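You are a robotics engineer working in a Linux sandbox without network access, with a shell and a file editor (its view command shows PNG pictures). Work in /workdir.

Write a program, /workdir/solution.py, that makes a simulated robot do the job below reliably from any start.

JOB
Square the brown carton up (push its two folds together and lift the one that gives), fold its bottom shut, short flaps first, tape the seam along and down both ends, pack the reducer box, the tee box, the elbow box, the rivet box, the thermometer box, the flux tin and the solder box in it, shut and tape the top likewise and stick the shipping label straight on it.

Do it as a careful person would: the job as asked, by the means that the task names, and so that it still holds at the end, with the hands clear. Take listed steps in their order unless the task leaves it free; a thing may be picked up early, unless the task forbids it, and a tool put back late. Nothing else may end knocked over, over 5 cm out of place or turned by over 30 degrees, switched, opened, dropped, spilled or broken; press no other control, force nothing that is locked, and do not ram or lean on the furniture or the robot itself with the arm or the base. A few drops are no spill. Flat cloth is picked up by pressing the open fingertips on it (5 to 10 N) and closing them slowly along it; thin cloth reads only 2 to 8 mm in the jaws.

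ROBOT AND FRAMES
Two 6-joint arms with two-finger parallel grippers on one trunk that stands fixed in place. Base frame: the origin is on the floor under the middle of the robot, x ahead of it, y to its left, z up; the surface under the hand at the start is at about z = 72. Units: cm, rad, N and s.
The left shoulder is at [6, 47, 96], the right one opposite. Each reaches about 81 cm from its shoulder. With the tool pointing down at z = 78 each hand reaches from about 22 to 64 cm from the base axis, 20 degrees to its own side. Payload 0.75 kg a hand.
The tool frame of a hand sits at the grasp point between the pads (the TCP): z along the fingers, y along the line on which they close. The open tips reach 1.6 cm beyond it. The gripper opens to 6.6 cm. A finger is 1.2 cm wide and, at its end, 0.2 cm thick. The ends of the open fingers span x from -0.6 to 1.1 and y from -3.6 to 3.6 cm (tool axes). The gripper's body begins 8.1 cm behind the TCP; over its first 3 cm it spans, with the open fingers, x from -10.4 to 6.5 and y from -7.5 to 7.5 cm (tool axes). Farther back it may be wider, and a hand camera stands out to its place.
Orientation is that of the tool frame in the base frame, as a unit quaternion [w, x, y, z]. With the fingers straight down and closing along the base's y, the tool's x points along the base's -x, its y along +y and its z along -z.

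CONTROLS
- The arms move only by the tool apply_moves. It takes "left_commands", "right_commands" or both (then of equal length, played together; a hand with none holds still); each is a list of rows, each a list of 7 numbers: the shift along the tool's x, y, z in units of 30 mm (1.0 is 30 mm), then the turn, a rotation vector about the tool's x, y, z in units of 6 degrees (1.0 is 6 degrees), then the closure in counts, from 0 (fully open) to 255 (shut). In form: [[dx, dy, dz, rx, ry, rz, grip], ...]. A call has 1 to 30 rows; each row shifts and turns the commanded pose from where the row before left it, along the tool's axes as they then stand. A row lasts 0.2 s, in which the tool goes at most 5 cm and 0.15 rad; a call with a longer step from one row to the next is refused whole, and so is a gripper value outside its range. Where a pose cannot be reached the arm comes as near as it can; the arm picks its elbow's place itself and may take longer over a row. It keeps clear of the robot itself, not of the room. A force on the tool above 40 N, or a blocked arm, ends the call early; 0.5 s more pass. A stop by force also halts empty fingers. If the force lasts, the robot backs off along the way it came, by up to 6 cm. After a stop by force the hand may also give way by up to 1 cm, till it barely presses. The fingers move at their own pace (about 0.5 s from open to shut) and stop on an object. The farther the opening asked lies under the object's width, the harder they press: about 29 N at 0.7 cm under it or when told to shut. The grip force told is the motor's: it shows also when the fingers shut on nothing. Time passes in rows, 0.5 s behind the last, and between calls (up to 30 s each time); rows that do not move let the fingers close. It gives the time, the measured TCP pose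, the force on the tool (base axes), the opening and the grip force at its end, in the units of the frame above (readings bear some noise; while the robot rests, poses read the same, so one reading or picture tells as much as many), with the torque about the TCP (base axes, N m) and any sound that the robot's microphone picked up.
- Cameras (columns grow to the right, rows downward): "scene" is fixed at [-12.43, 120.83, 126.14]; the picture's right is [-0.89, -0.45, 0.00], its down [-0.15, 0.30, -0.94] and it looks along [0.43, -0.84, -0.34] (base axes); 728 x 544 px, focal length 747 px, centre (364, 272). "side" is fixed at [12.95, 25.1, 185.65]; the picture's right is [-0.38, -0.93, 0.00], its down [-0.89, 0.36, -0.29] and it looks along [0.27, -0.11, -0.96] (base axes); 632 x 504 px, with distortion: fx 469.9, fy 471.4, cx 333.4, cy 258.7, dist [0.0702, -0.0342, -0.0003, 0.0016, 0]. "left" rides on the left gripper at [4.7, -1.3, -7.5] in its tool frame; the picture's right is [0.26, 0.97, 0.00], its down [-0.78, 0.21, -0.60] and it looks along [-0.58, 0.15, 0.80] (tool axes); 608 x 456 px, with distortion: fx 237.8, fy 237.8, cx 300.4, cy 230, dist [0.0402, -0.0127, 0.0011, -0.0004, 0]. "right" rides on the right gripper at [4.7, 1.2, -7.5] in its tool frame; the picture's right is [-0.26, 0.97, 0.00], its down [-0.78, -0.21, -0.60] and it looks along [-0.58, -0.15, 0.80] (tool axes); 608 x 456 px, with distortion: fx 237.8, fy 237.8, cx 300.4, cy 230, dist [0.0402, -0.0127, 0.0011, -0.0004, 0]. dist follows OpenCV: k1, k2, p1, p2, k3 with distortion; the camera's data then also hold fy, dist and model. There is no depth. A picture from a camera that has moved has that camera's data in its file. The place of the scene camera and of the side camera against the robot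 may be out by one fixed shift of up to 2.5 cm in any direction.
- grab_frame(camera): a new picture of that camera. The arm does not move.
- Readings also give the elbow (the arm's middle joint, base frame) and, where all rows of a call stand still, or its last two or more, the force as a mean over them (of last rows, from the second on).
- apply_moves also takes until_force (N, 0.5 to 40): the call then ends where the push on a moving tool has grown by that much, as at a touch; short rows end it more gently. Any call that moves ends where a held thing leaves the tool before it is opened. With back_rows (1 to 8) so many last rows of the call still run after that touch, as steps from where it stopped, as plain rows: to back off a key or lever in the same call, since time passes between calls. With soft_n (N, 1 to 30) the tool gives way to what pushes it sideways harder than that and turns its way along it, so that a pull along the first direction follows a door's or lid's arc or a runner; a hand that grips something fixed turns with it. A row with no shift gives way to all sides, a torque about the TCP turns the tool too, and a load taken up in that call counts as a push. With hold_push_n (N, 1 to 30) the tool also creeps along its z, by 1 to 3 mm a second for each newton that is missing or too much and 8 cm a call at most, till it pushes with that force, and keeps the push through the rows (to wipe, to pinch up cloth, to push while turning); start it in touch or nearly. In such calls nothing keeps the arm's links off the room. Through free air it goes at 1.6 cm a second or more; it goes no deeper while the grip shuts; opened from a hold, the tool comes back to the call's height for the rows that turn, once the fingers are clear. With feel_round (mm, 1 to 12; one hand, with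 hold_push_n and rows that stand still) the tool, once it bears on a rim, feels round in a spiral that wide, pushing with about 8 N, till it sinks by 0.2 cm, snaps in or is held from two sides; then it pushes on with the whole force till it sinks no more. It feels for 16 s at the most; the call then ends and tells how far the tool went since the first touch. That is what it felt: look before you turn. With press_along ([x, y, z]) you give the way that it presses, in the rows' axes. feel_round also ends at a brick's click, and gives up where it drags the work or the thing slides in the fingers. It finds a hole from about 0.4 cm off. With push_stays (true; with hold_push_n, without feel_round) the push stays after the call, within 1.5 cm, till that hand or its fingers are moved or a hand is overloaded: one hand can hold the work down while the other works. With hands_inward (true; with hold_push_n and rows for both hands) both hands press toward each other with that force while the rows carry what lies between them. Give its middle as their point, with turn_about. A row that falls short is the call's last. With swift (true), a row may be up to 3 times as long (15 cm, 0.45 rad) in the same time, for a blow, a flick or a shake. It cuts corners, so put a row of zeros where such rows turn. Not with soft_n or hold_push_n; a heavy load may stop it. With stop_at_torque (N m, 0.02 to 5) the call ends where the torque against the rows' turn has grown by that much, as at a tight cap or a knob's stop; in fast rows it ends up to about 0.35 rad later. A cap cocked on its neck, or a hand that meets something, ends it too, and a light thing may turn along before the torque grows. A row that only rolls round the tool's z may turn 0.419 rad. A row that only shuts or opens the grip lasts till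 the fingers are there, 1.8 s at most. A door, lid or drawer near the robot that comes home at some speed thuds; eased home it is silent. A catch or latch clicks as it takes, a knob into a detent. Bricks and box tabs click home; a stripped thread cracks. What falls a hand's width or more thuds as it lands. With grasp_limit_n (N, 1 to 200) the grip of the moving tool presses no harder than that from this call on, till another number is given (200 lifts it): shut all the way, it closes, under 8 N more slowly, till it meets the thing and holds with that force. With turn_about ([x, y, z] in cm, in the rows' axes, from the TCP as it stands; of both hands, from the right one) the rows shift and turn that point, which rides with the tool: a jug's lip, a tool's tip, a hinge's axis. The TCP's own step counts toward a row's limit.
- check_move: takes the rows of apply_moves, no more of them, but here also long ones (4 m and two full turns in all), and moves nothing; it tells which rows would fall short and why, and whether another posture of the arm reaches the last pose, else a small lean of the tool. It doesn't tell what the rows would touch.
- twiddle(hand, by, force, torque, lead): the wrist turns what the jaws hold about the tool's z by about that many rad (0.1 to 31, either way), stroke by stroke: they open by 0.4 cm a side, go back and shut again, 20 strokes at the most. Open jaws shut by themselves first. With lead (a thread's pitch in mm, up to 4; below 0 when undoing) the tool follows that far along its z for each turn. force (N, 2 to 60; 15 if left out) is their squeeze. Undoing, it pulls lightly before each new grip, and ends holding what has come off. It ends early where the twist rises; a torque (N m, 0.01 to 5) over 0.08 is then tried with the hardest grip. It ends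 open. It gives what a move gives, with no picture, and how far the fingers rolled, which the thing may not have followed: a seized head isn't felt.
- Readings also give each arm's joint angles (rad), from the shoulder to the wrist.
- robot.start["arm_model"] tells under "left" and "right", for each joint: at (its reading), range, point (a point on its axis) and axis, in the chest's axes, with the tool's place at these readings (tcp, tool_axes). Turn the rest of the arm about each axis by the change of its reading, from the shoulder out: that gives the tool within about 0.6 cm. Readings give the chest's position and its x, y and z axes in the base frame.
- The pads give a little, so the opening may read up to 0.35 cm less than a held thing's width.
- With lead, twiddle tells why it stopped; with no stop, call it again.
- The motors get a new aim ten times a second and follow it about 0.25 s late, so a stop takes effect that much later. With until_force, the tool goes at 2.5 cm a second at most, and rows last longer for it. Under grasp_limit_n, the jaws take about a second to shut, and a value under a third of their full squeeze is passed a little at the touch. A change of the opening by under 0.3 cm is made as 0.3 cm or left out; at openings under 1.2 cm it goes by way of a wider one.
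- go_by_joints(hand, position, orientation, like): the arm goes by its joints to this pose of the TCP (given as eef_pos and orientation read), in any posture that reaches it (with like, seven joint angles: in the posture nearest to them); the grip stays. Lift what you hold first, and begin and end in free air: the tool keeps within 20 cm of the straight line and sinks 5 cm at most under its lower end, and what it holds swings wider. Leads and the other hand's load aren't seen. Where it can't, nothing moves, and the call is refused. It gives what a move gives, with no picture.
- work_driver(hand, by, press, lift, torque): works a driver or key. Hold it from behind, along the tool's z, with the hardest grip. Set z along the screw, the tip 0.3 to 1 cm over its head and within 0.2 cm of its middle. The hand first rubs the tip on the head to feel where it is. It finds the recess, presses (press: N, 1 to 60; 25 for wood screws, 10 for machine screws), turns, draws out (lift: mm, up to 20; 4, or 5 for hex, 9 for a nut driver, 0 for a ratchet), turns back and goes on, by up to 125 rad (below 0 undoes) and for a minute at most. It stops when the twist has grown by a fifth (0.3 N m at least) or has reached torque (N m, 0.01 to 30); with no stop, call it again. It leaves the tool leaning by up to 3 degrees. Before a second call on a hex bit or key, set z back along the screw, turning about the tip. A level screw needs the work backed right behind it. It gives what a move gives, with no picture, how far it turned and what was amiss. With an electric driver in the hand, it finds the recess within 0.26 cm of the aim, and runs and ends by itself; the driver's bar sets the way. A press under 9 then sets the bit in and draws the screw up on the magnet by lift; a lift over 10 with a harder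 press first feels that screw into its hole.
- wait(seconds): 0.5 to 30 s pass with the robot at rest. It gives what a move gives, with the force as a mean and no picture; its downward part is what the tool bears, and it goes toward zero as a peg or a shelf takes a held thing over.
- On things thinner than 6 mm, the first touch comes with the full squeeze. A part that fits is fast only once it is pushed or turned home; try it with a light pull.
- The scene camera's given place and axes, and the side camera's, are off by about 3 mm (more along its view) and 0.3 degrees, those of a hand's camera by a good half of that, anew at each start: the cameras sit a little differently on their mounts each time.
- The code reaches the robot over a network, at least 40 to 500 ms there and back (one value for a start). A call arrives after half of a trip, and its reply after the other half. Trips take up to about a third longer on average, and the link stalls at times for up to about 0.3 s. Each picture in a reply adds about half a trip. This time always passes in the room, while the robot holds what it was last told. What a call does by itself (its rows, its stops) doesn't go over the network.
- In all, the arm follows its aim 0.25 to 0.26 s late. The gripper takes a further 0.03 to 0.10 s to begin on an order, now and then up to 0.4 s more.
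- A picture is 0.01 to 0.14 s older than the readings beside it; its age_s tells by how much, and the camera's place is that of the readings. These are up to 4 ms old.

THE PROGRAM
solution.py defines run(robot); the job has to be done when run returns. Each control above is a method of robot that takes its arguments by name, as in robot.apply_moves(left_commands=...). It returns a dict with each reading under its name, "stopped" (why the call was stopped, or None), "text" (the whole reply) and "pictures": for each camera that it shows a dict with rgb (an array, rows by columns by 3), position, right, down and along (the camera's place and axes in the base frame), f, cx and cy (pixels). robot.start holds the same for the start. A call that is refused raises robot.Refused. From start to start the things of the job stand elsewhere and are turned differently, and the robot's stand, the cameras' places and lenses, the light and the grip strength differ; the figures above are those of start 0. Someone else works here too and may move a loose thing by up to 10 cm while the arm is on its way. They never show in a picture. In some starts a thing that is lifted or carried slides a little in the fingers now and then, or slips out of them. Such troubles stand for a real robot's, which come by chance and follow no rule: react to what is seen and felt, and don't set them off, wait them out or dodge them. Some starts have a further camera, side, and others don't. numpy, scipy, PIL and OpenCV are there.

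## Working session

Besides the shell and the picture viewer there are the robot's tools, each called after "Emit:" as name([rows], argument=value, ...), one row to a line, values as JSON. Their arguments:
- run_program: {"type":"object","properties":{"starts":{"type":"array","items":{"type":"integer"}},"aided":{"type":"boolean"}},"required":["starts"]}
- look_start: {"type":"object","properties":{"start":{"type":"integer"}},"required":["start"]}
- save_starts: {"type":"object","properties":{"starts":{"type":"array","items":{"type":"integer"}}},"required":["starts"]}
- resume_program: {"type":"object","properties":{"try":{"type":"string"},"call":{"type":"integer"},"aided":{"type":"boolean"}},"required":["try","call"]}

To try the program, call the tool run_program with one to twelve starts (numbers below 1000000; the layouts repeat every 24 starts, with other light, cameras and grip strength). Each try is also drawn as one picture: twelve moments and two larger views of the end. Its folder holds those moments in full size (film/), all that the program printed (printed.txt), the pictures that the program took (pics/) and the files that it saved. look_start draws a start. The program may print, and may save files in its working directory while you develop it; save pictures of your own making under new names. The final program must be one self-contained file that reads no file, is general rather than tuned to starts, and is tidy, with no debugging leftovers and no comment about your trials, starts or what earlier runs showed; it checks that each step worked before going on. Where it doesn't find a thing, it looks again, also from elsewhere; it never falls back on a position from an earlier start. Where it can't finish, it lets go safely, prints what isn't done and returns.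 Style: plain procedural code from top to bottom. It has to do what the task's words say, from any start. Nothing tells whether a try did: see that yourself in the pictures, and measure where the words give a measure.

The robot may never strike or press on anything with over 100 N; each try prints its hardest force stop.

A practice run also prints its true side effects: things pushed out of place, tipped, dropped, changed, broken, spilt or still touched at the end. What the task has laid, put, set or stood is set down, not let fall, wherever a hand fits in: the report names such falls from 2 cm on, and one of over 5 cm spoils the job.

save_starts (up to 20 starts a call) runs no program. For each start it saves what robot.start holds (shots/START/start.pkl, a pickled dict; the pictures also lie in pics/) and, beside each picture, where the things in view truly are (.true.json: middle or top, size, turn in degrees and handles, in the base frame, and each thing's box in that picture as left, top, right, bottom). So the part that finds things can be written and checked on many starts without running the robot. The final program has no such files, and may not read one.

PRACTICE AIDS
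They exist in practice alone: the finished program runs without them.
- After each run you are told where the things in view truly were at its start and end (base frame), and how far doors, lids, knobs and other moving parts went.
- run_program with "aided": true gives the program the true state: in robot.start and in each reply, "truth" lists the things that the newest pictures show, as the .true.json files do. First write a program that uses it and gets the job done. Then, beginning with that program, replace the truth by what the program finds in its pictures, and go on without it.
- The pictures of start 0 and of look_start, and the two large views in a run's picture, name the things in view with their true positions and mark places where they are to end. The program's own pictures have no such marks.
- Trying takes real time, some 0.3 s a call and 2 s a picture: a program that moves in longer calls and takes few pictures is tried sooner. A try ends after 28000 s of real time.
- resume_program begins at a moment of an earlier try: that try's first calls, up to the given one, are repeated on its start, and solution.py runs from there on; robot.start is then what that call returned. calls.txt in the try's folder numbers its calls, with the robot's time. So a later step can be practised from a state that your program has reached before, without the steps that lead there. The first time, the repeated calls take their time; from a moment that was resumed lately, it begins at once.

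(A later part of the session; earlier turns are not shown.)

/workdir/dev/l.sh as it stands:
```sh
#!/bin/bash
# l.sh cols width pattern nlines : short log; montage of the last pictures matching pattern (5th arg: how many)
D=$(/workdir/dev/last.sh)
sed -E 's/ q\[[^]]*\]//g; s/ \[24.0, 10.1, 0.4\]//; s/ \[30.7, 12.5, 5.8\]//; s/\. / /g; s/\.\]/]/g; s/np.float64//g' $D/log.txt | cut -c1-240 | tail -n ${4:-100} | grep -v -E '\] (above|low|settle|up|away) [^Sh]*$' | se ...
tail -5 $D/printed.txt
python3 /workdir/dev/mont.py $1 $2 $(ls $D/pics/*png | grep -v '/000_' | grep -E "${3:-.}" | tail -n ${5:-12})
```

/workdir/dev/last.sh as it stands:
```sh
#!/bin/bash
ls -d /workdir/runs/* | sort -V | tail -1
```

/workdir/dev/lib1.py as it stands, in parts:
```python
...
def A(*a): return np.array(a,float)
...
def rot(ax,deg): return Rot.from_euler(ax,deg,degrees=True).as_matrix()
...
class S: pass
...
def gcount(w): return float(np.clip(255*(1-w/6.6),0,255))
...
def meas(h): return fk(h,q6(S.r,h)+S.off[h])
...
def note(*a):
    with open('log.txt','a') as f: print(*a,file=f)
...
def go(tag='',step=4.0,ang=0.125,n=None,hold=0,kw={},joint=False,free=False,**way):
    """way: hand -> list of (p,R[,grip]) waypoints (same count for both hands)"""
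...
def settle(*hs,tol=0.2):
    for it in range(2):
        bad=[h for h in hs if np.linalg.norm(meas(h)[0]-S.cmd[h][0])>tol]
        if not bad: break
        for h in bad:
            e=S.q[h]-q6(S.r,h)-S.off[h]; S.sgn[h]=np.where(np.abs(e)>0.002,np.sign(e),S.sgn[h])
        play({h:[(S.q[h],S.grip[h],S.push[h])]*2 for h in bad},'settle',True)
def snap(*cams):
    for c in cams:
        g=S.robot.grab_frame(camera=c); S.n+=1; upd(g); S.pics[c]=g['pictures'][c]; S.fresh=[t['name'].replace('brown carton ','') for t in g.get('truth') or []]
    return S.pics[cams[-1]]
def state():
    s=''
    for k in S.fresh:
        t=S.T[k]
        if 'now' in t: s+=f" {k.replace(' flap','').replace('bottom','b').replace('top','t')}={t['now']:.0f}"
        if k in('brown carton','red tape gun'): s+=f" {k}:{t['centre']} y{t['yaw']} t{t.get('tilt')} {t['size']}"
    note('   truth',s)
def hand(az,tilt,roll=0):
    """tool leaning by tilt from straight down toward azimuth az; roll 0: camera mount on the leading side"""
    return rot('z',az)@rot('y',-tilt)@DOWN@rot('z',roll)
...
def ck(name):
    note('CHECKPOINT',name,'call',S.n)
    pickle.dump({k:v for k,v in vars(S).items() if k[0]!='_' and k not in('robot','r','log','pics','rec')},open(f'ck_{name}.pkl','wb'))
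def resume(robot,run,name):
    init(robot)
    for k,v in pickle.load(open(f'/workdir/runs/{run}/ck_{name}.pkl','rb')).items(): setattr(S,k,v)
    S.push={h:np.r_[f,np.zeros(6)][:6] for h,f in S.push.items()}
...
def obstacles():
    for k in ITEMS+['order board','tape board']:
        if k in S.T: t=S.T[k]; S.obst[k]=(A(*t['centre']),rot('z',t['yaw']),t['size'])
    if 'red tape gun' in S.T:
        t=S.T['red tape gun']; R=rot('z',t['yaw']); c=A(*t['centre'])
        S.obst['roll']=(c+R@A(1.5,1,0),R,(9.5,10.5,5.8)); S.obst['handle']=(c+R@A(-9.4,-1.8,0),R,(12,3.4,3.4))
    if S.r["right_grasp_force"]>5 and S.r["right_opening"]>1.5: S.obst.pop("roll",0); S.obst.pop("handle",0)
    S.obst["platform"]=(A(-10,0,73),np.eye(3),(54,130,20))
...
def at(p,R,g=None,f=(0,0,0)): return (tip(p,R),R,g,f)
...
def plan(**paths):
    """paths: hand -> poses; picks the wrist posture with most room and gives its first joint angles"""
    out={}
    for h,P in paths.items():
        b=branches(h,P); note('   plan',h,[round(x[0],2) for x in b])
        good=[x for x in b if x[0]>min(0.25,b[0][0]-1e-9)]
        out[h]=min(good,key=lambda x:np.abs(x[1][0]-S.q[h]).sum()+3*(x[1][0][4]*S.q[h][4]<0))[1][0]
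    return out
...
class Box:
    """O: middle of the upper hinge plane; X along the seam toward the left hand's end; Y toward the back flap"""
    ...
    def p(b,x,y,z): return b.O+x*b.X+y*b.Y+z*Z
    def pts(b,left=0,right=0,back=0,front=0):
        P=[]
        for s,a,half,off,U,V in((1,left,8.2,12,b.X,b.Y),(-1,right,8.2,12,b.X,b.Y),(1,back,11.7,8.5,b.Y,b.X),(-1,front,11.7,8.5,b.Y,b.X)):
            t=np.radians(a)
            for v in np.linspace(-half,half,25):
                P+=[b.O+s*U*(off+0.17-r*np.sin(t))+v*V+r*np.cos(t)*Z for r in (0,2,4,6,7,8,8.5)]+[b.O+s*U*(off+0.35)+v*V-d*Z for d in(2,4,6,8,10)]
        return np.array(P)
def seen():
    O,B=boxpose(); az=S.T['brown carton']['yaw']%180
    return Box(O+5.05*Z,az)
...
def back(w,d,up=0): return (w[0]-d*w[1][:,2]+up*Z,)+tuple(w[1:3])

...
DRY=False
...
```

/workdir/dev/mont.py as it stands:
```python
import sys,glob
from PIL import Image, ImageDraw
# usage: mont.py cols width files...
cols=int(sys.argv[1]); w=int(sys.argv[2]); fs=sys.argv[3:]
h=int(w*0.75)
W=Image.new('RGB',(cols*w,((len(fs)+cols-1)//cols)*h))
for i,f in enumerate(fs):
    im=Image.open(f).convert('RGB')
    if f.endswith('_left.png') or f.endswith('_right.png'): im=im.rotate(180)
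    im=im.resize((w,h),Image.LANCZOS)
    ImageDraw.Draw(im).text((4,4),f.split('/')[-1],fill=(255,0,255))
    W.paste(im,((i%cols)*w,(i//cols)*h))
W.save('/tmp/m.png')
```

Emit:
resume_program(try="059_start8", call=419, aided=true)

```text
start 8: the program ran to its end; ended at 864 s after 20 calls; force stops 0; side effects: order label is still touched; picture: runs/062_start8/film.png
truly, at the start (base frame, cm): brown carton middle [45.4, 2.7, 72.2], turned -90.0 degrees; reducer box middle [32.1, 45.3, 75.2], turned 9.0 degrees; brown carton inside top [41.0, 2.7, 80.8], turned -90.0 degrees; tee box middle [42.4, 46.7, 74.8], turned 4.0 degrees; elbow box middle [33.1, 37.6, 74.6], turned 8.0 degrees; rivet box middle [43.5, 39.0, 74.5], turned 11.0 degrees; thermometer box middle [34.2, 29.9, 74.7], turned 5.0 degrees; flux tin middle [44.5, 31.2, 74.6], turned 7.0 degrees; solder box middle [35.2, 22.1, 75.0], turned 10.0 degrees; shipping label middle [54.9, -49.4, 80.7], turned -80.0 degrees; brown carton front bottom flap middle [36.1, 2.7, 72.2], turned to 0.0 degrees (shut 90.0, open 0.0); brown carton left bottom flap middle [36.4, 6.2, 72.9], turned to 0.0 degrees (shut 90.0, open 0.0); brown carton back bottom flap middle [36.1, -14.3, 73.2], turned to 0.0 degrees (shut 90.0, open 0.0); brown carton left wall middle [45.4, 6.2, 72.9], turned to 2.0 degrees (shut 90.0, open 0.0); order board middle [38.8, 34.4, 72.6], turned 7.0 degrees; brown carton back wall middle [45.5, -14.3, 73.2], turned to 178.0 degrees (shut 90.0, open 0.0)
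truly, at the end (base frame, cm): brown carton middle [43.8, 9.2, 77.2], turned -33.0 degrees; shipping label middle [47.9, -10.4, 94.8], turned -70.0 degrees; brown carton right top flap middle [45.9, -2.6, 81.9], turned to 90.0 degrees (shut 90.0, open 0.0); brown carton back top flap middle [37.3, -2.0, 82.3], turned to 90.0 degrees (shut 90.0, open 0.0); brown carton right wall middle [49.6, -4.9, 77.2], turned to 87.8 degrees (shut 90.0, open 0.0); brown carton back wall middle [34.9, -5.7, 77.2], turned to 92.2 degrees (shut 90.0, open 0.0); brown carton front top flap middle [41.5, 5.6, 82.3], turned to 90.3 degrees (shut 90.0, open 0.0); order board middle [38.8, 34.4, 72.6], turned 7.0 degrees; brown carton left top flap middle [32.9, 6.2, 81.9], turned to 90.0 degrees (shut 90.0, open 0.0); brown carton front bottom flap middle [41.5, 5.6, 72.2], turned to 90.0 degrees (shut 90.0, open 0.0); red tape gun middle [45.5, -35.6, 76.1], turned 12.0 degrees; carton leaflet middle [71.7, 20.6, 85.3], turned -88.0 degrees; brown carton left wall middle [29.2, 8.4, 77.2], turned to 87.8 degrees (shut 90.0, open 0.0); tape board middle [46.9, -43.6, 72.6], turned -81.0 degrees; yellow polishing cloth middle [77.0, -13.4, 73.8], its own corners [[74.2, -12.2, 72.1], [72.7, -22.9, 73.2], [77.7, -20.5, 72.1], [86.1, -1.4, 72.1]], 31% lying open; label feeder middle [57.2, -49.0, 76.9], turned -80.0 degrees
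truly, parts that move: brown carton front bottom flap turns from 90 (shut) to 0 (open) degrees: 0 at the start, 0 to 90 on the way, 90 at the end; brown carton left bottom flap turns from 90 (shut) to 0 (open) degrees: 0 at the start, 0 to 0 on the way, 0 at the end; brown carton back bottom flap turns from 90 (shut) to 0 (open) degrees: 0 at the start, 0 to 0 on the way, 0 at the end; brown carton left wall turns from 90 (shut) to 0 (open) degrees: 2 at the start, 2 to 87.8 on the way, 87.8 at the end; brown carton back wall turns from 90 (shut) to 0 (open) degrees: 178 at the start, 92.2 to 178 on the way, 92.2 at the end; brown carton front top flap turns from 90 (shut) to 0 (open) degrees: 90.3 at the start, 90.3 to 90.3 on the way, 90.3 at the end; brown carton right top flap turns from 90 (shut) to 0 (open) degrees: 90 at the start, 90 to 90 on the way, 90 at the end; brown carton back top flap turns from 90 (shut) to 0 (open) degrees: 90.2 at the start, 90 to 90.2 on the way, 90 at the end
```

```bash
cd /workdir; dev/l.sh 3 560 '.' 90 9 | grep -v -E 'plan'
```

```text
[427 849] in r p[49.2 -50.2 80.8] d[-0.2 0.1 -0.2] a0 F[-2 1 -2] o2.5
   label {'centre': [54.9, -49.4, 80.7], 'size': [7.6, 11.4, 0.0], 'yaw': -81.0, 'tilt': 0, 'foot_top_z': [80.6, 80.8]} in hand [-0.1  1.1  5.6]
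CHECKPOINT at call 428
[429 851] shut r p[49.6 -50.2 81.7] d[0.2 0.1 0.6] a1 F[-8 1 9]
   label {'centre': [55.0, -49.4, 81.0], 'size': [7.6, 11.4, 0.0], 'yaw': -80.0, 'tilt': 0, 'foot_top_z': [80.7, 81.3]} in hand [-0.1  0.4  5.5]
[431 853] pull r p[47.3 -50.4 82 ] d[-0.2 0.2 -0.5] a1 F[10 0 -10]
   label {'centre': [52.8, -49.6, 81.2], 'size': [7.6, 11.4, 0.0], 'yaw': -80.0, 'tilt': 3, 'foot_top_z': [80.7, 81.8]} in hand [-0.1  0.4  5.6]
[433 857] pull r p[39.3 -51.7 84.8] d[-0.2 0.2 -0.2] a1 F[2 -1 -7]
   label {'centre': [44.3, -51.1, 82.1], 'size': [7.6, 11.4, 0.0], 'yaw': -81.0, 'tilt': 28, 'foot_top_z': [79.8, 84.5]} in hand [-0.2 -1.6  5.5]
[436 862] show r p[43.2 -12.7 96.9] d[-0.3 -0.2 -0.4] a1 F[-3 -4 1]
   label {'centre': [47.9, -10.4, 94.8], 'size': [7.6, 11.4, 0.0], 'yaw': -70.0, 'tilt': 28, 'foot_top_z': [92.5, 97.2]} in hand [ 0.7 -0.9  5.5]
CHECKPOINT label call 439
```

View /tmp/m.png

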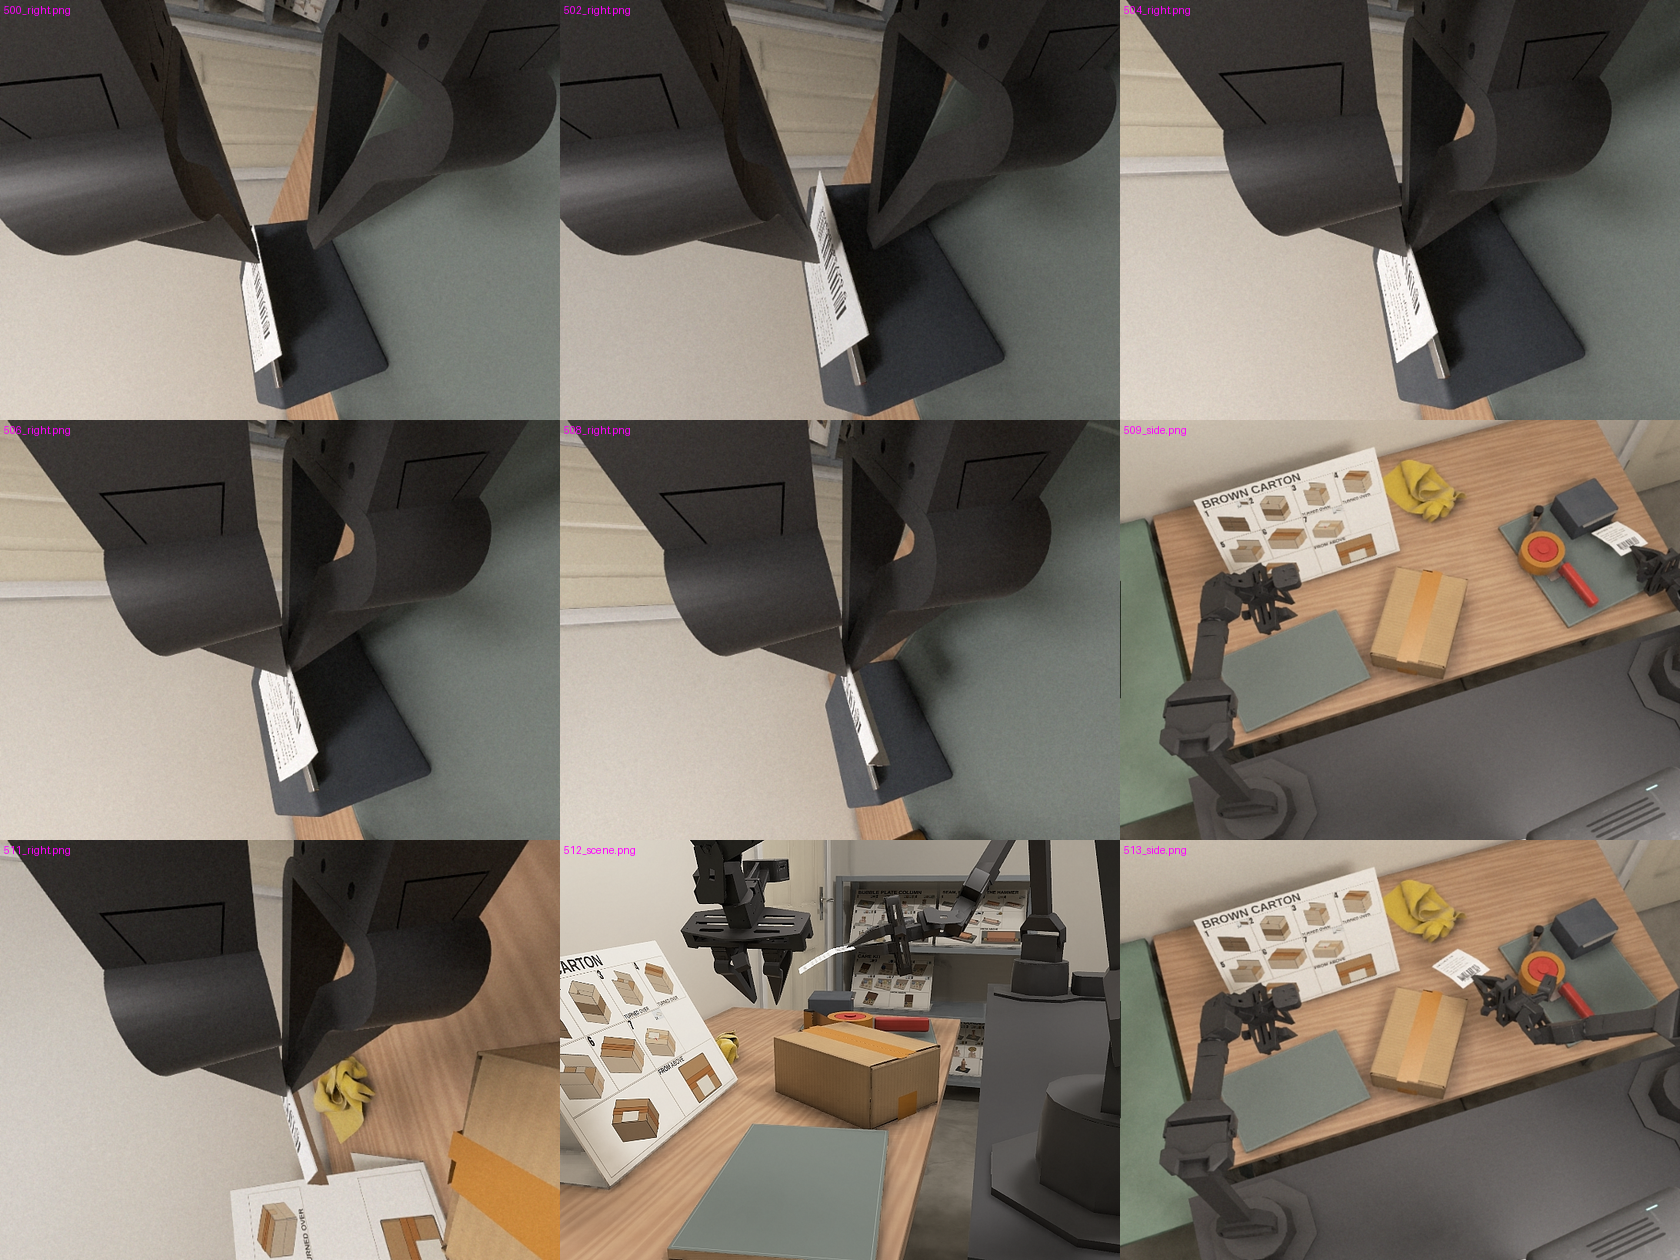

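```bash
cd /workdir; cat > dev/e39.py <<'EOF'
def lstate():
    if 'shipping label' in S.fresh:
        t=S.T['shipping label']; p,R=meas('right'); note('   label',{k:v for k,v in t.items() if k not in('name','size')},'in hand',(R.T@(A(*t['centre'])-p)).round(1))
def labelhand(az,pitch=15,skew=30): return rot('z',az)@rot('y',pitch)@hand(-skew,90,90)
def run(robot):
    resume(robot,'059_start8','taped'); obstacles(); b=seen() if not DRY else Box((39.3,1.8,82.25),147); S.P=b.pts(90,90,90,90)
    c=A(*S.T['shipping label']['centre']); yaw=S.T['shipping label']['yaw']+90; u=rot('z',yaw)@A(1,0,0); v=np.cross(Z,u)
    S.obst['feeder']=(c+3.5*u-3.8*Z,rot('z',yaw),(10.2,12,7.5))
    R=labelhand(yaw); t=c-4.2*u+1*v+0.2*Z; R2=labelhand(b.az)
    def lay(x,z,g=None): return at(b.p(-4.2+x,-5.3,0.35+z),R2,g)
    P=[at(t-5*u+9*Z,R),at(t-5*u,R),at(t,R),at(t-3*u+2*Z,R),at(t-10*u+6*Z,R),at(t-10*u+14*Z,R),lay(1.3,10),lay(0,1.3)]
    q=plan(right=P); g=gcount(2.5)
    go('up',right=(S.cmd['right'][0]+8*Z,))
    go('above',joint=q,free=True,right=P[0][:2]+(g,)); go('low',free=True,step=2,right=P[1]); settle('right')
    go('in',step=1,right=P[2]); snap('right'); lstate()
    go('shut',n=2,hold=2,right=(None,None,255)); snap('right'); lstate()
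    go('pull',step=1.5,right=P[3:5]); snap('right'); lstate()
    go('over',step=3,free=True,right=P[5:7]); go('low',step=2,free=True,right=lay(1.3,6.5)); settle('right'); snap('right','scene','side'); lstate()
    ck('label')
    go('lay',step=0.6,right=[lay(1.3,5),lay(0.6,3),lay(0.1,1.4)]); snap('scene','side'); lstate()
    def dab(x,z,f=0): return at(b.p(x,-4.3,0.35+z),hand(b.az+180,20),gcount(4),-f*Z)
    q=plan(left=[dab(2,8),dab(2,0),dab(-5,0)])
    go('above',joint=q,free=True,left=dab(1,7)); go('low',free=True,left=dab(1,2)); go('press',step=0.7,left=[dab(1,0),dab(1,0,10)]); snap('left'); lstate()
    go('open',n=2,hold=1,right=lay(0,1.2,gcount(1))); go('out',step=0.8,right=[back(lay(0,1.2),3),back(lay(0,1.2),6,3)]); snap('left','scene','side'); lstate()
    go('away',right=(S.cmd['right'][0]+A(3,-15,8),))
    x0=1
    for x in(-2,-4.8,4.8):
        go('dab',step=1.2,left=[dab(x0,0),dab(x0,2),dab(x,2),dab(x,0),dab(x,0,10)]); x0=x; snap('left'); lstate()
    go('up',left=[dab(x0,0),dab(x0,8),(A(35,30,100),)]); snap('scene','side'); lstate(); state()
    ck('done')
EOF
cat dev/lib1.py dev/e39.py > solution.py;  python3 dev/dry.py 059_start8 taped
```

```text
plan right [(0.27), (-1.88)]
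limit right [ 0.09  0.08  1.94 -2.99 -1.12 -0.18]
CHECKPOINT label call 438
plan left [(0.34), (0.16)]
CHECKPOINT done call 460
time 59
```

Emit:
resume_program(try="059_start8", call=419, aided=true)

```text
start 8: the program ran to its end; ended at 904 s after 39 calls; force stops 0; side effects: none; picture: runs/063_start8/film.png
truly, at the start (base frame, cm): brown carton middle [45.4, 2.7, 72.2], turned -90.0 degrees; reducer box middle [32.1, 45.3, 75.2], turned 9.0 degrees; brown carton inside top [41.0, 2.7, 80.8], turned -90.0 degrees; tee box middle [42.4, 46.7, 74.8], turned 4.0 degrees; elbow box middle [33.1, 37.6, 74.6], turned 8.0 degrees; rivet box middle [43.5, 39.0, 74.5], turned 11.0 degrees; thermometer box middle [34.2, 29.9, 74.7], turned 5.0 degrees; flux tin middle [44.5, 31.2, 74.6], turned 7.0 degrees; solder box middle [35.2, 22.1, 75.0], turned 10.0 degrees; shipping label middle [54.9, -49.4, 80.7], turned -80.0 degrees; brown carton front bottom flap middle [36.1, 2.7, 72.2], turned to 0.0 degrees (shut 90.0, open 0.0); brown carton left bottom flap middle [36.4, 6.2, 72.9], turned to 0.0 degrees (shut 90.0, open 0.0); brown carton back bottom flap middle [36.1, -14.3, 73.2], turned to 0.0 degrees (shut 90.0, open 0.0); brown carton left wall middle [45.4, 6.2, 72.9], turned to 2.0 degrees (shut 90.0, open 0.0); order board middle [38.8, 34.4, 72.6], turned 7.0 degrees; brown carton back wall middle [45.5, -14.3, 73.2], turned to 178.0 degrees (shut 90.0, open 0.0)
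truly, at the end (base frame, cm): brown carton middle [43.9, 9.2, 77.2], turned -33.0 degrees; shipping label middle [36.1, -2.1, 82.5], turned 58.0 degrees; red tape gun middle [45.4, -35.6, 76.1], turned 12.0 degrees; order board middle [38.8, 34.4, 72.6], turned 7.0 degrees; brown carton right top flap middle [46.0, -2.7, 81.9], turned to 90.0 degrees (shut 90.0, open 0.0); tape board middle [46.9, -43.6, 72.6], turned -81.0 degrees; brown carton right wall middle [49.7, -4.9, 77.2], turned to 87.8 degrees (shut 90.0, open 0.0); brown carton back top flap middle [37.3, -2.1, 82.3], turned to 90.2 degrees (shut 90.0, open 0.0); brown carton left top flap middle [32.9, 6.1, 81.9], turned to 90.0 degrees (shut 90.0, open 0.0); brown carton back wall middle [35.0, -5.8, 77.2], turned to 92.2 degrees (shut 90.0, open 0.0); brown carton front top flap middle [41.5, 5.5, 82.3], turned to 90.1 degrees (shut 90.0, open 0.0); label feeder middle [57.5, -49.0, 76.9], turned -81.0 degrees; brown carton left wall middle [29.2, 8.3, 77.2], turned to 87.8 degrees (shut 90.0, open 0.0); brown carton back bottom flap middle [37.3, -2.1, 72.2], turned to 90.0 degrees (shut 90.0, open 0.0); brown carton front bottom flap middle [41.5, 5.5, 72.2], turned to 90.0 degrees (shut 90.0, open 0.0); yellow polishing cloth middle [77.0, -13.4, 73.8], its own corners [[74.2, -12.2, 72.1], [72.7, -22.9, 73.2], [77.7, -20.5, 72.1], [86.1, -1.4, 72.1]], 31% lying open
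truly, parts that move: brown carton front bottom flap turns from 90 (shut) to 0 (open) degrees: 0 at the start, 0 to 90 on the way, 90 at the end; brown carton left bottom flap turns from 90 (shut) to 0 (open) degrees: 0 at the start, 0 to 0 on the way, 0 at the end; brown carton back bottom flap turns from 90 (shut) to 0 (open) degrees: 0 at the start, 0 to 90 on the way, 90 at the end; brown carton left wall turns from 90 (shut) to 0 (open) degrees: 2 at the start, 2 to 87.8 on the way, 87.8 at the end; brown carton back wall turns from 90 (shut) to 0 (open) degrees: 178 at the start, 92.2 to 178 on the way, 92.2 at the end; brown carton front top flap turns from 90 (shut) to 0 (open) degrees: 90.3 at the start, 90.1 to 90.3 on the way, 90.1 at the end; brown carton left top flap turns from 90 (shut) to 0 (open) degrees: 90 at the start, 89.9 to 90 on the way, 90 at the end; brown carton right top flap turns from 90 (shut) to 0 (open) degrees: 90 at the start, 89.9 to 90 on the way, 90 at the end
```

```bash
cd /workdir; dev/l.sh 4 450 'left|scene|side' 90 12 | grep -v -E 'plan'
```

```text
[426 849] in r p[49.1 -48.6 81.2] d[-0.1 -0.1 -0 ] a0 F[-3 -1 3] o2.5
   label {'centre': [54.9, -49.4, 80.7], 'yaw': -81.0, 'tilt': 0, 'foot_top_z': [80.6, 80.8]} in hand [1.3 1  5.7]
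[428 851] shut r p[49.3 -48.7 81.7] d[0.1 -0.2 0.4] a2 F[-11 2 12] o0.1
   label {'centre': [55.0, -49.4, 81.0], 'yaw': -80.0, 'tilt': 0, 'foot_top_z': [80.7, 81.4]} in hand [1.4 0.7 5.6]
[430 854] pull r p[39.1 -50.2 87.1] d[-0.2 -0.1 -0.2] a1 F[2 0 -6]
   label {'centre': [44.3, -51.0, 84.2], 'yaw': -80.0, 'tilt': 31, 'foot_top_z': [81.6, 86.8]} in hand [ 1.4 -1.4  5.7]
[432 861] over r p[39.5 -5.8 92.6] d[-0.1 -0.1 -0.4] a1 F[-6 -3 1]
   label {'centre': [35.8, -1.6, 86.6], 'yaw': 57.0, 'tilt': 30, 'foot_top_z': [84.1, 89.2]} in hand [ 1.8 -1.2  5.9]
CHECKPOINT label call 436
[437 867] lay r p[40.4 -6.3 84.3] d[-0.2 0 -0.1] a0 F[-5 -2 2]
   label {'centre': [36.0, -2.0, 83.3], 'yaw': 57.0, 'tilt': 5, 'foot_top_z': [82.5, 84.1]} in hand [2  0.7 5.9]
[442 875] press l p[35.9 -1.2 84.5] d[0.2 -0.2 0.4] a1 F[-1 2 17] o4.0
   label {'centre': [36.0, -2.0, 83.2], 'yaw': 57.0, 'tilt': 5, 'foot_top_z': [82.5, 83.9]} in hand [2  0.7 6 ]
[444 877] open r p[40.4 -6.3 84.4] d[-0.3 0.1 0.2] a1 F[-9 -4 7] o0.9
[445 880] out r p[43 -11.8 87.9] d[-0.2 -0.1 -0.6] a1 F[6 3 -4] o1.0
   label {'centre': [36.0, -2.0, 82.9], 'yaw': 57.0, 'tilt': 0, 'foot_top_z': [82.5, 83.3]} in hand [ 2.2 -2  12.7]
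[450 888] dab l p[38.4 -2.7 84.5] d[0.2 -0.1 0.4] a1 F[-2 2 18] o4.0
   label {'centre': [36.1, -2.1, 82.5], 'yaw': 57.0, 'tilt': 0, 'foot_top_z': [82.4, 82.6]} in hand [-0.9 -7.5 29.2]
[452 892] dab l p[40.6 -4.3 84.4] d[0 -0.1 0.3] a0 F[-6 10 17] o4.0
   label {'centre': [36.1, -2.1, 82.5], 'yaw': 58.0, 'tilt': 0, 'foot_top_z': [82.4, 82.5]} in hand [-0.8 -7.6 29.2]
[454 898] dab l p[32.6 1 84.5] d[0.1 -0 0.4] a1 F[-1 4 21] o4.0
   label {'centre': [36.1, -2.1, 82.5], 'yaw': 58.0, 'tilt': 0, 'foot_top_z': [82.4, 82.5]} in hand [-0.9 -7.7 29.2]
   label {'centre': [36.1, -2.1, 82.5], 'yaw': 58.0, 'tilt': 0, 'foot_top_z': [82.4, 82.5]} in hand [-0.8 -7.8 29.3]
   truth  C:[43.9, 9.2, 77.2] y-33.0 t90 gun:[45.4, -35.6, 76.1] y12.0 t0 right t=90 right wall=88 back t=90 left t=90 front t=90 left wall=88 front b=90
CHECKPOINT done call 458
```

View /tmp/m.png

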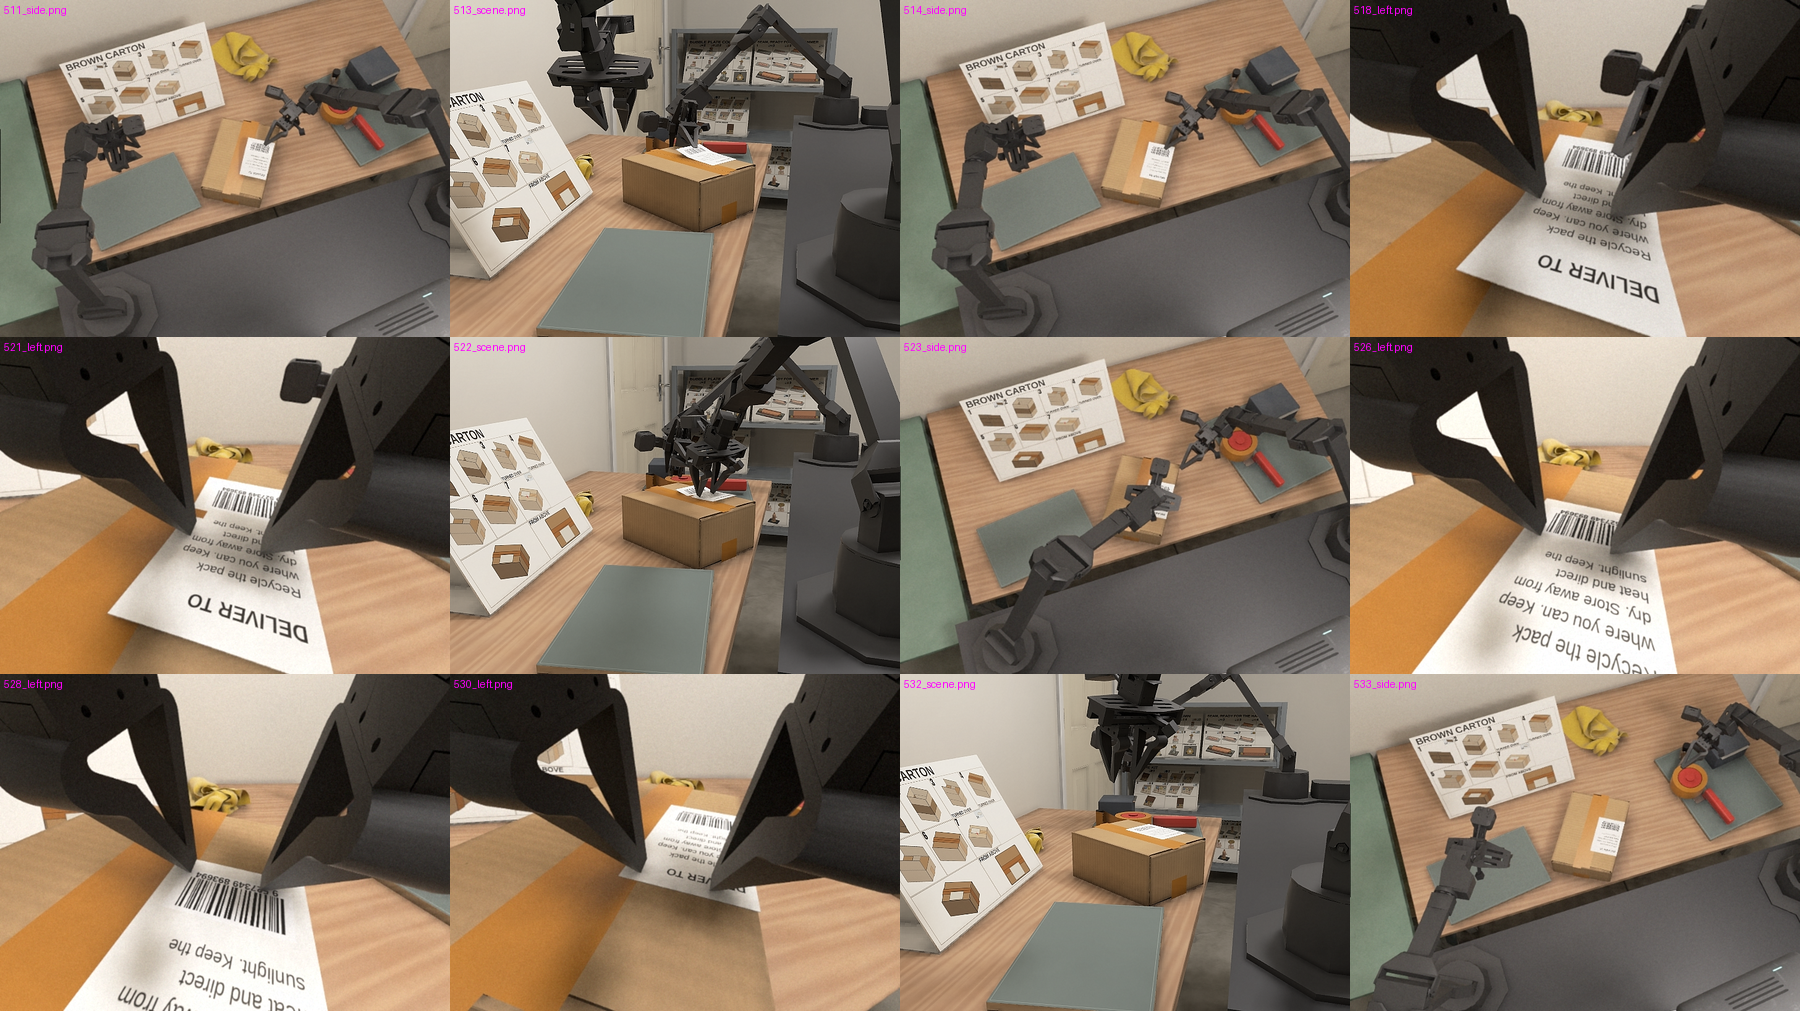

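```bash
cd /workdir
cat dev/vis0.py; cat dev/cal1.py; ls shots/0 shots/0/pics; ls runs/*/keep.pkl | tr '\n' ' '
```

```text
def camRt(c): return np.column_stack([c['right'],c['down'],c['along']]).astype(float),np.array(c['position'],float)
def project(c,P,Rt=None):
    R,t=Rt or camRt(c)
    X=(np.asarray(P,float)-t)@R; z=np.maximum(X[...,2],1e-3); x=X[...,0]/z; y=X[...,1]/z
    k=c.get('dist',[0]*5); r2=np.minimum(x*x+y*y,3.5); g=1+k[0]*r2+k[1]*r2**2+k[4]*r2**3
    xd=x*g+2*k[2]*x*y+k[3]*(r2+2*x*x); yd=y*g+k[2]*(r2+2*y*y)+2*k[3]*x*y
    return np.stack([c['f']*xd+c['cx'],c.get('fy',c['f'])*yd+c['cy']],-1)
def rays(c,uv,Rt=None):
    R,t=Rt or camRt(c)
    K=np.array([[c['f'],0,c['cx']],[0,c.get('fy',c['f']),c['cy']],[0,0,1.]])
    n=cv2.undistortPoints(np.asarray(uv,float).reshape(-1,1,2),K,np.array(c.get('dist',[0]*5),float)).reshape(-1,2)
    return np.column_stack([n,np.ones(len(n))])@R.T
def onplane(c,uv,z,Rt=None):
    R,t=Rt or camRt(c); d=rays(c,uv,Rt); return t+d*((z-t[2])/d[:,2:3])
def ortho(c,z,x0,x1,y0,y1,res,Rt=None,img=None):
    X,Y=np.meshgrid(np.arange(x1,x0,-res),np.arange(y1,y0,-res),indexing='ij')
    uv=project(c,np.stack([X,Y,np.full_like(X,z)],-1),Rt).astype(np.float32)
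    return cv2.remap(c['rgb'] if img is None else img,uv[...,0],uv[...,1],cv2.INTER_LINEAR)
def drawpoly(im,c,P,col=(255,0,255),Rt=None,close=True,s=1):
    P=np.array(P,float); Q=np.vstack([P,P[:1]]) if close else P
    pts=np.vstack([np.linspace(a,b,25) for a,b in zip(Q[:-1],Q[1:])])
    R,t=Rt or camRt(c); ok=((pts-t)@R)[:,2]>1
    uv=(project(c,pts,Rt)+0.5)*s-0.5
    for i in range(len(uv)-1):
        if ok[i] and ok[i+1] and np.abs(uv[i:i+2]).max()<3000: cv2.line(im,tuple(np.int32(uv[i]*16)),tuple(np.int32(uv[i+1]*16)),col,1,cv2.LINE_AA,4)
def rect(c,size,yaw,z):
    return np.array([A(c[0],c[1],z)+rot('z',yaw)@A(a*size[0]/2,b*size[1]/2,0) for a,b in((1,1),(-1,1),(-1,-1),(1,-1))])
def mont(ims,cols,w=None,path='/tmp/m.png'):
    w=w or ims[0].shape[1]; h=int(w*ims[0].shape[0]/ims[0].shape[1])
    W=np.zeros((h*((len(ims)+cols-1)//cols),w*cols,3),np.uint8)
    for i,im in enumerate(ims):
        if im.ndim==2: im=np.dstack([im]*3)
        W[(i//cols)*h:(i//cols+1)*h,(i%cols)*w:(i%cols+1)*w]=cv2.resize(im,(w,h),interpolation=cv2.INTER_AREA if w<im.shape[1] else cv2.INTER_CUBIC)
    cv2.imwrite(path,W[...,::-1])
exec(open('dev/lib1.py').read()); exec(open('dev/vis0.py').read())
from scipy.optimize import least_squares
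from scipy.ndimage import map_coordinates
import sys
def samp(img,uv): return cv2.remap(img,uv[...,0].astype(np.float32).reshape(-1,uv.shape[-2]),uv[...,1].astype(np.float32).reshape(-1,uv.shape[-2]),cv2.INTER_LINEAR,borderValue=float('nan')).reshape(uv.shape[:-1])
def model(T,campos):
    P=[];N=[]
    def edge(a,b,n):
        for s in np.linspace(0.04,0.96,int(np.linalg.norm(b-a)/0.8)): P.append(a+(b-a)*s); N.append(n)
    t=T['brown carton']; ex=rot('z',t['yaw'])@A(1,0,0); ey=np.cross(Z,ex); C=A(*t['centre']); C[2]=0
    for s in(1,-1):
        edge(C-11*ex+s*13.5*ey+72.6*Z,C+4*ex+s*13.5*ey+73.0*Z,s*ey); edge(C+6*ex+s*13.5*ey+73.0*Z,C+28*ex+s*13.5*ey+73*Z,s*ey)
    edge(C-12*ex-4.5*ey+72.5*Z,C-12*ex+4.5*ey+72.5*Z,-ex); edge(C+29*ex-4.5*ey+73*Z,C+29*ex+4.5*ey+73*Z,ex)
    for n in('tape board','order board'):
        Q=rect(T[n]['centre'],T[n]['size'],T[n]['yaw'],73.2)
        for a,b in zip(Q,np.roll(Q,-1,0)):
            nn=unit(np.cross(b-a,Z)); dz=-1.2*Z if (campos-a)@nn>0 else 0*Z
            edge(a+dz,b+dz,nn)
    return np.array(P),np.array(N)
def fit(c,T):
    R0,t0=camRt(c); P,N=model(T,t0)
    ok=((P-t0)@R0)[:,2]>0.5*np.linalg.norm(P-t0,axis=1); P=P[ok];N=N[ok]
    def feat(s):
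        g=cv2.GaussianBlur(c['rgb'].astype(np.float32),(0,0),s); f=np.log(g+4)
        y=f[...,1]-0.6*f[...,0]-0.4*f[...,2]; y[cv2.erode(c['rgb'].max(2),np.ones((3,3)))<55]=np.nan; return y
    def normals(Rt):
        uv=project(c,P,Rt); d=project(c,P+np.cross(Z,N)*0.1,Rt)-uv; n=np.stack([d[:,1],-d[:,0]],1); n/=np.linalg.norm(n,axis=1)[:,None]
        return uv,n*np.sign(((project(c,P+N*0.1,Rt)-uv)*n).sum(1))[:,None]
    y=feat(2); uv,n=normals((R0,t0)); best=(-1,)
    g=np.radians(np.arange(-8,8.1,1))
    for a in g:
      for b in g:
        for d in g[::1]:
            R=R0@rv(A(a,b,d)); u=project(c,P[::2],(R,t0))[None]
            s=np.nansum(np.clip(samp(y,u-5*n[::2])-samp(y,u+5*n[::2]),-.05,.05))
            if s>best[0]: best=(s,A(a,b,d))
    x=np.r_[best[1],0,0,0]; y=feat(1.0)
    Rt=lambda x:(R0@rv(x[:3]),t0+x[3:])
    for w in(10,8,6,5,4):
        uv,n=normals(Rt(x)); o=np.arange(-w-3,w+3.1,0.5)
        pr=samp(y,uv[:,None]+o[None,:,None]*n[:,None]); k=np.r_[np.ones(6),0,-np.ones(6)]/6
        rs=np.lib.stride_tricks.sliding_window_view(pr,13,1)@k; good=np.isfinite(rs).all(1); rs=np.nan_to_num(rs)
        j=rs.argmax(1); good&=(rs.max(1)>0.025)&(j>0)&(j<rs.shape[1]-1); tg=uv+o[j+6][:,None]*n
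        f=lambda x:np.r_[((project(c,P[good],Rt(x))-tg[good])*n[good]).sum(1),x[3:]/2]
        x=least_squares(f,x,loss='soft_l1',f_scale=0.7).x
    return Rt(x),P[good],tg[good],n[good]

def feats(c):
    g=cv2.cvtColor(c['rgb'],cv2.COLOR_RGB2GRAY)
    kp,de=cv2.SIFT_create(contrastThreshold=0.02).detectAndCompute(cv2.resize(g,None,fx=1.5,fy=1.5,interpolation=cv2.INTER_CUBIC),None)
    uv=(np.array([k.pt for k in kp])+0.5)/1.5-0.5
    return uv,de
def run(d,h):
    L=pickle.load(open(d+'/keep.pkl','rb')); T={}
    for e in L: T.update(e['T'])
    V=[]
    for e in L:
        if h in e['pics']:
            c=e['pics'][h]; q=q6(e['r'],h)
            if V and np.abs(V[-1]['q']-q).max()<0.05: continue
            Rt,P,tg,n=fit(c,T); p,Rh=fk(h,q); R0,t0=camRt(c)
            uv,de=feats(c); V.append(dict(c=c,q=q,P=P,tg=tg,n=n,Rc=Rh.T@R0,tc=Rh.T@(t0-p),uv=uv,de=de,ray=rays(c,uv,(np.eye(3),0)),Rt=Rt))
    M=[]; bf=cv2.BFMatcher()
    for i in range(len(V)):
        for j in range(i):
            m=np.array([(a.queryIdx,a.trainIdx) for a,b in bf.knnMatch(V[i]['de'],V[j]['de'],k=2) if a.distance<0.7*b.distance])
            if len(m)<8: continue
            m=m[np.linalg.norm(V[i]['uv'][m[:,0]]-V[j]['uv'][m[:,1]],axis=1)>4]
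            if len(m)>8 and np.linalg.norm(V[i]['Rt'][1]-V[j]['Rt'][1])>3: M.append((i,j,V[i]['ray'][m[:,0]],V[j]['ray'][m[:,1]]))
    def cams(x):
        out=[]
        for k,v in enumerate(V):
            q=v['q']; p,R,e,w=fk(h,q,True); ax=Rz((1 if h=='right' else -1)*q[0])[:,0]
            lev=A(0,((e+w)/2-SH[h])@ax/30,(w-e)@ax/30,0,R[:,2]@ax,0)
            dq=x[:6]+lev*A(0,x[6],x[7],0,x[8],0)+x[15+6*k:21+6*k]
            p,R=fk(h,q+dq); out.append((R@v['Rc']@rv(x[9:12]),p+R@(v['tc']+x[12:15]),p,R))
        return out
    def res(x,sg):
        C=cams(x); r=[]
        for v,(R,t,_,_) in zip(V,C): r.append(((project(v['c'],v['P'],(R,t))-v['tg'])*v['n']).sum(1)*0.6)
        for i,j,a,b in M:
            a=a@C[i][0].T; b=b@C[j][0].T; t=C[j][1]-C[i][1]; na=np.cross(t,a); nb=np.cross(t,b)
            r.append(238*(na*b).sum(1)/np.sqrt((na**2).sum(1)+(nb**2).sum(1)))
        r=np.concatenate(r); r=np.sign(r)*np.sqrt(np.log1p((r/sg)**2))*sg
        return np.r_[r,x[:9]/0.1,x[9:12]/0.003,x[12:15]/0.15,x[15:]/S.bl]
    x=np.zeros(15+6*len(V))
    for sg,S.bl in((10,0.0005),(3,0.0005),(1,0.0005),(1,0.004)):
        x=least_squares(res,x,args=(sg,),x_scale=np.r_[[0.01]*12,[0.3]*3,[0.01]*6*len(V)],max_nfev=12).x
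        if sg==1: print(d,h,'off',np.degrees(x[:6]),'sag',np.degrees(x[6:9]),'he',np.degrees(x[9:12]),x[12:15],'med',np.median(np.abs(res(x,100))).round(2),len(res(x,1)))
    for k,(v,(R,t,p,Rh)) in enumerate(zip(V,cams(x))):
        p0,R0=fk(h,v['q']); print('  ',v['q'].round(1),np.degrees(x[15+6*k:21+6*k]).round(1),'rot',np.degrees(logR(R0.T@Rh)).round(1),'tcp',(p-p0).round(1))
for d in sys.argv[1:]:
    for h in SH: run(d,h)
shots/0:
pics
start.pkl

shots/0/pics:
000_left.json
000_left.png
000_left.true.json
000_right.json
000_right.png
000_right.true.json
000_scene.json
000_scene.png
000_scene.true.json
000_side.json
000_side.png
000_side.true.json
runs/008_start11/keep.pkl runs/008_start8/keep.pkl runs/012_start8/keep.pkl runs/013_start8/keep.pkl runs/014_start8/keep.pkl runs/015_start8/keep.pkl runs/016_start8/keep.pkl runs/017_start8/keep.pkl runs/018_start8/keep.pkl 
```

```bash
cd /workdir; python3 dev/mont.py 6 320 $(for i in $(seq 0 23); do ls shots/$i/pics/*side.png; done)
```

```text
(no output)
```

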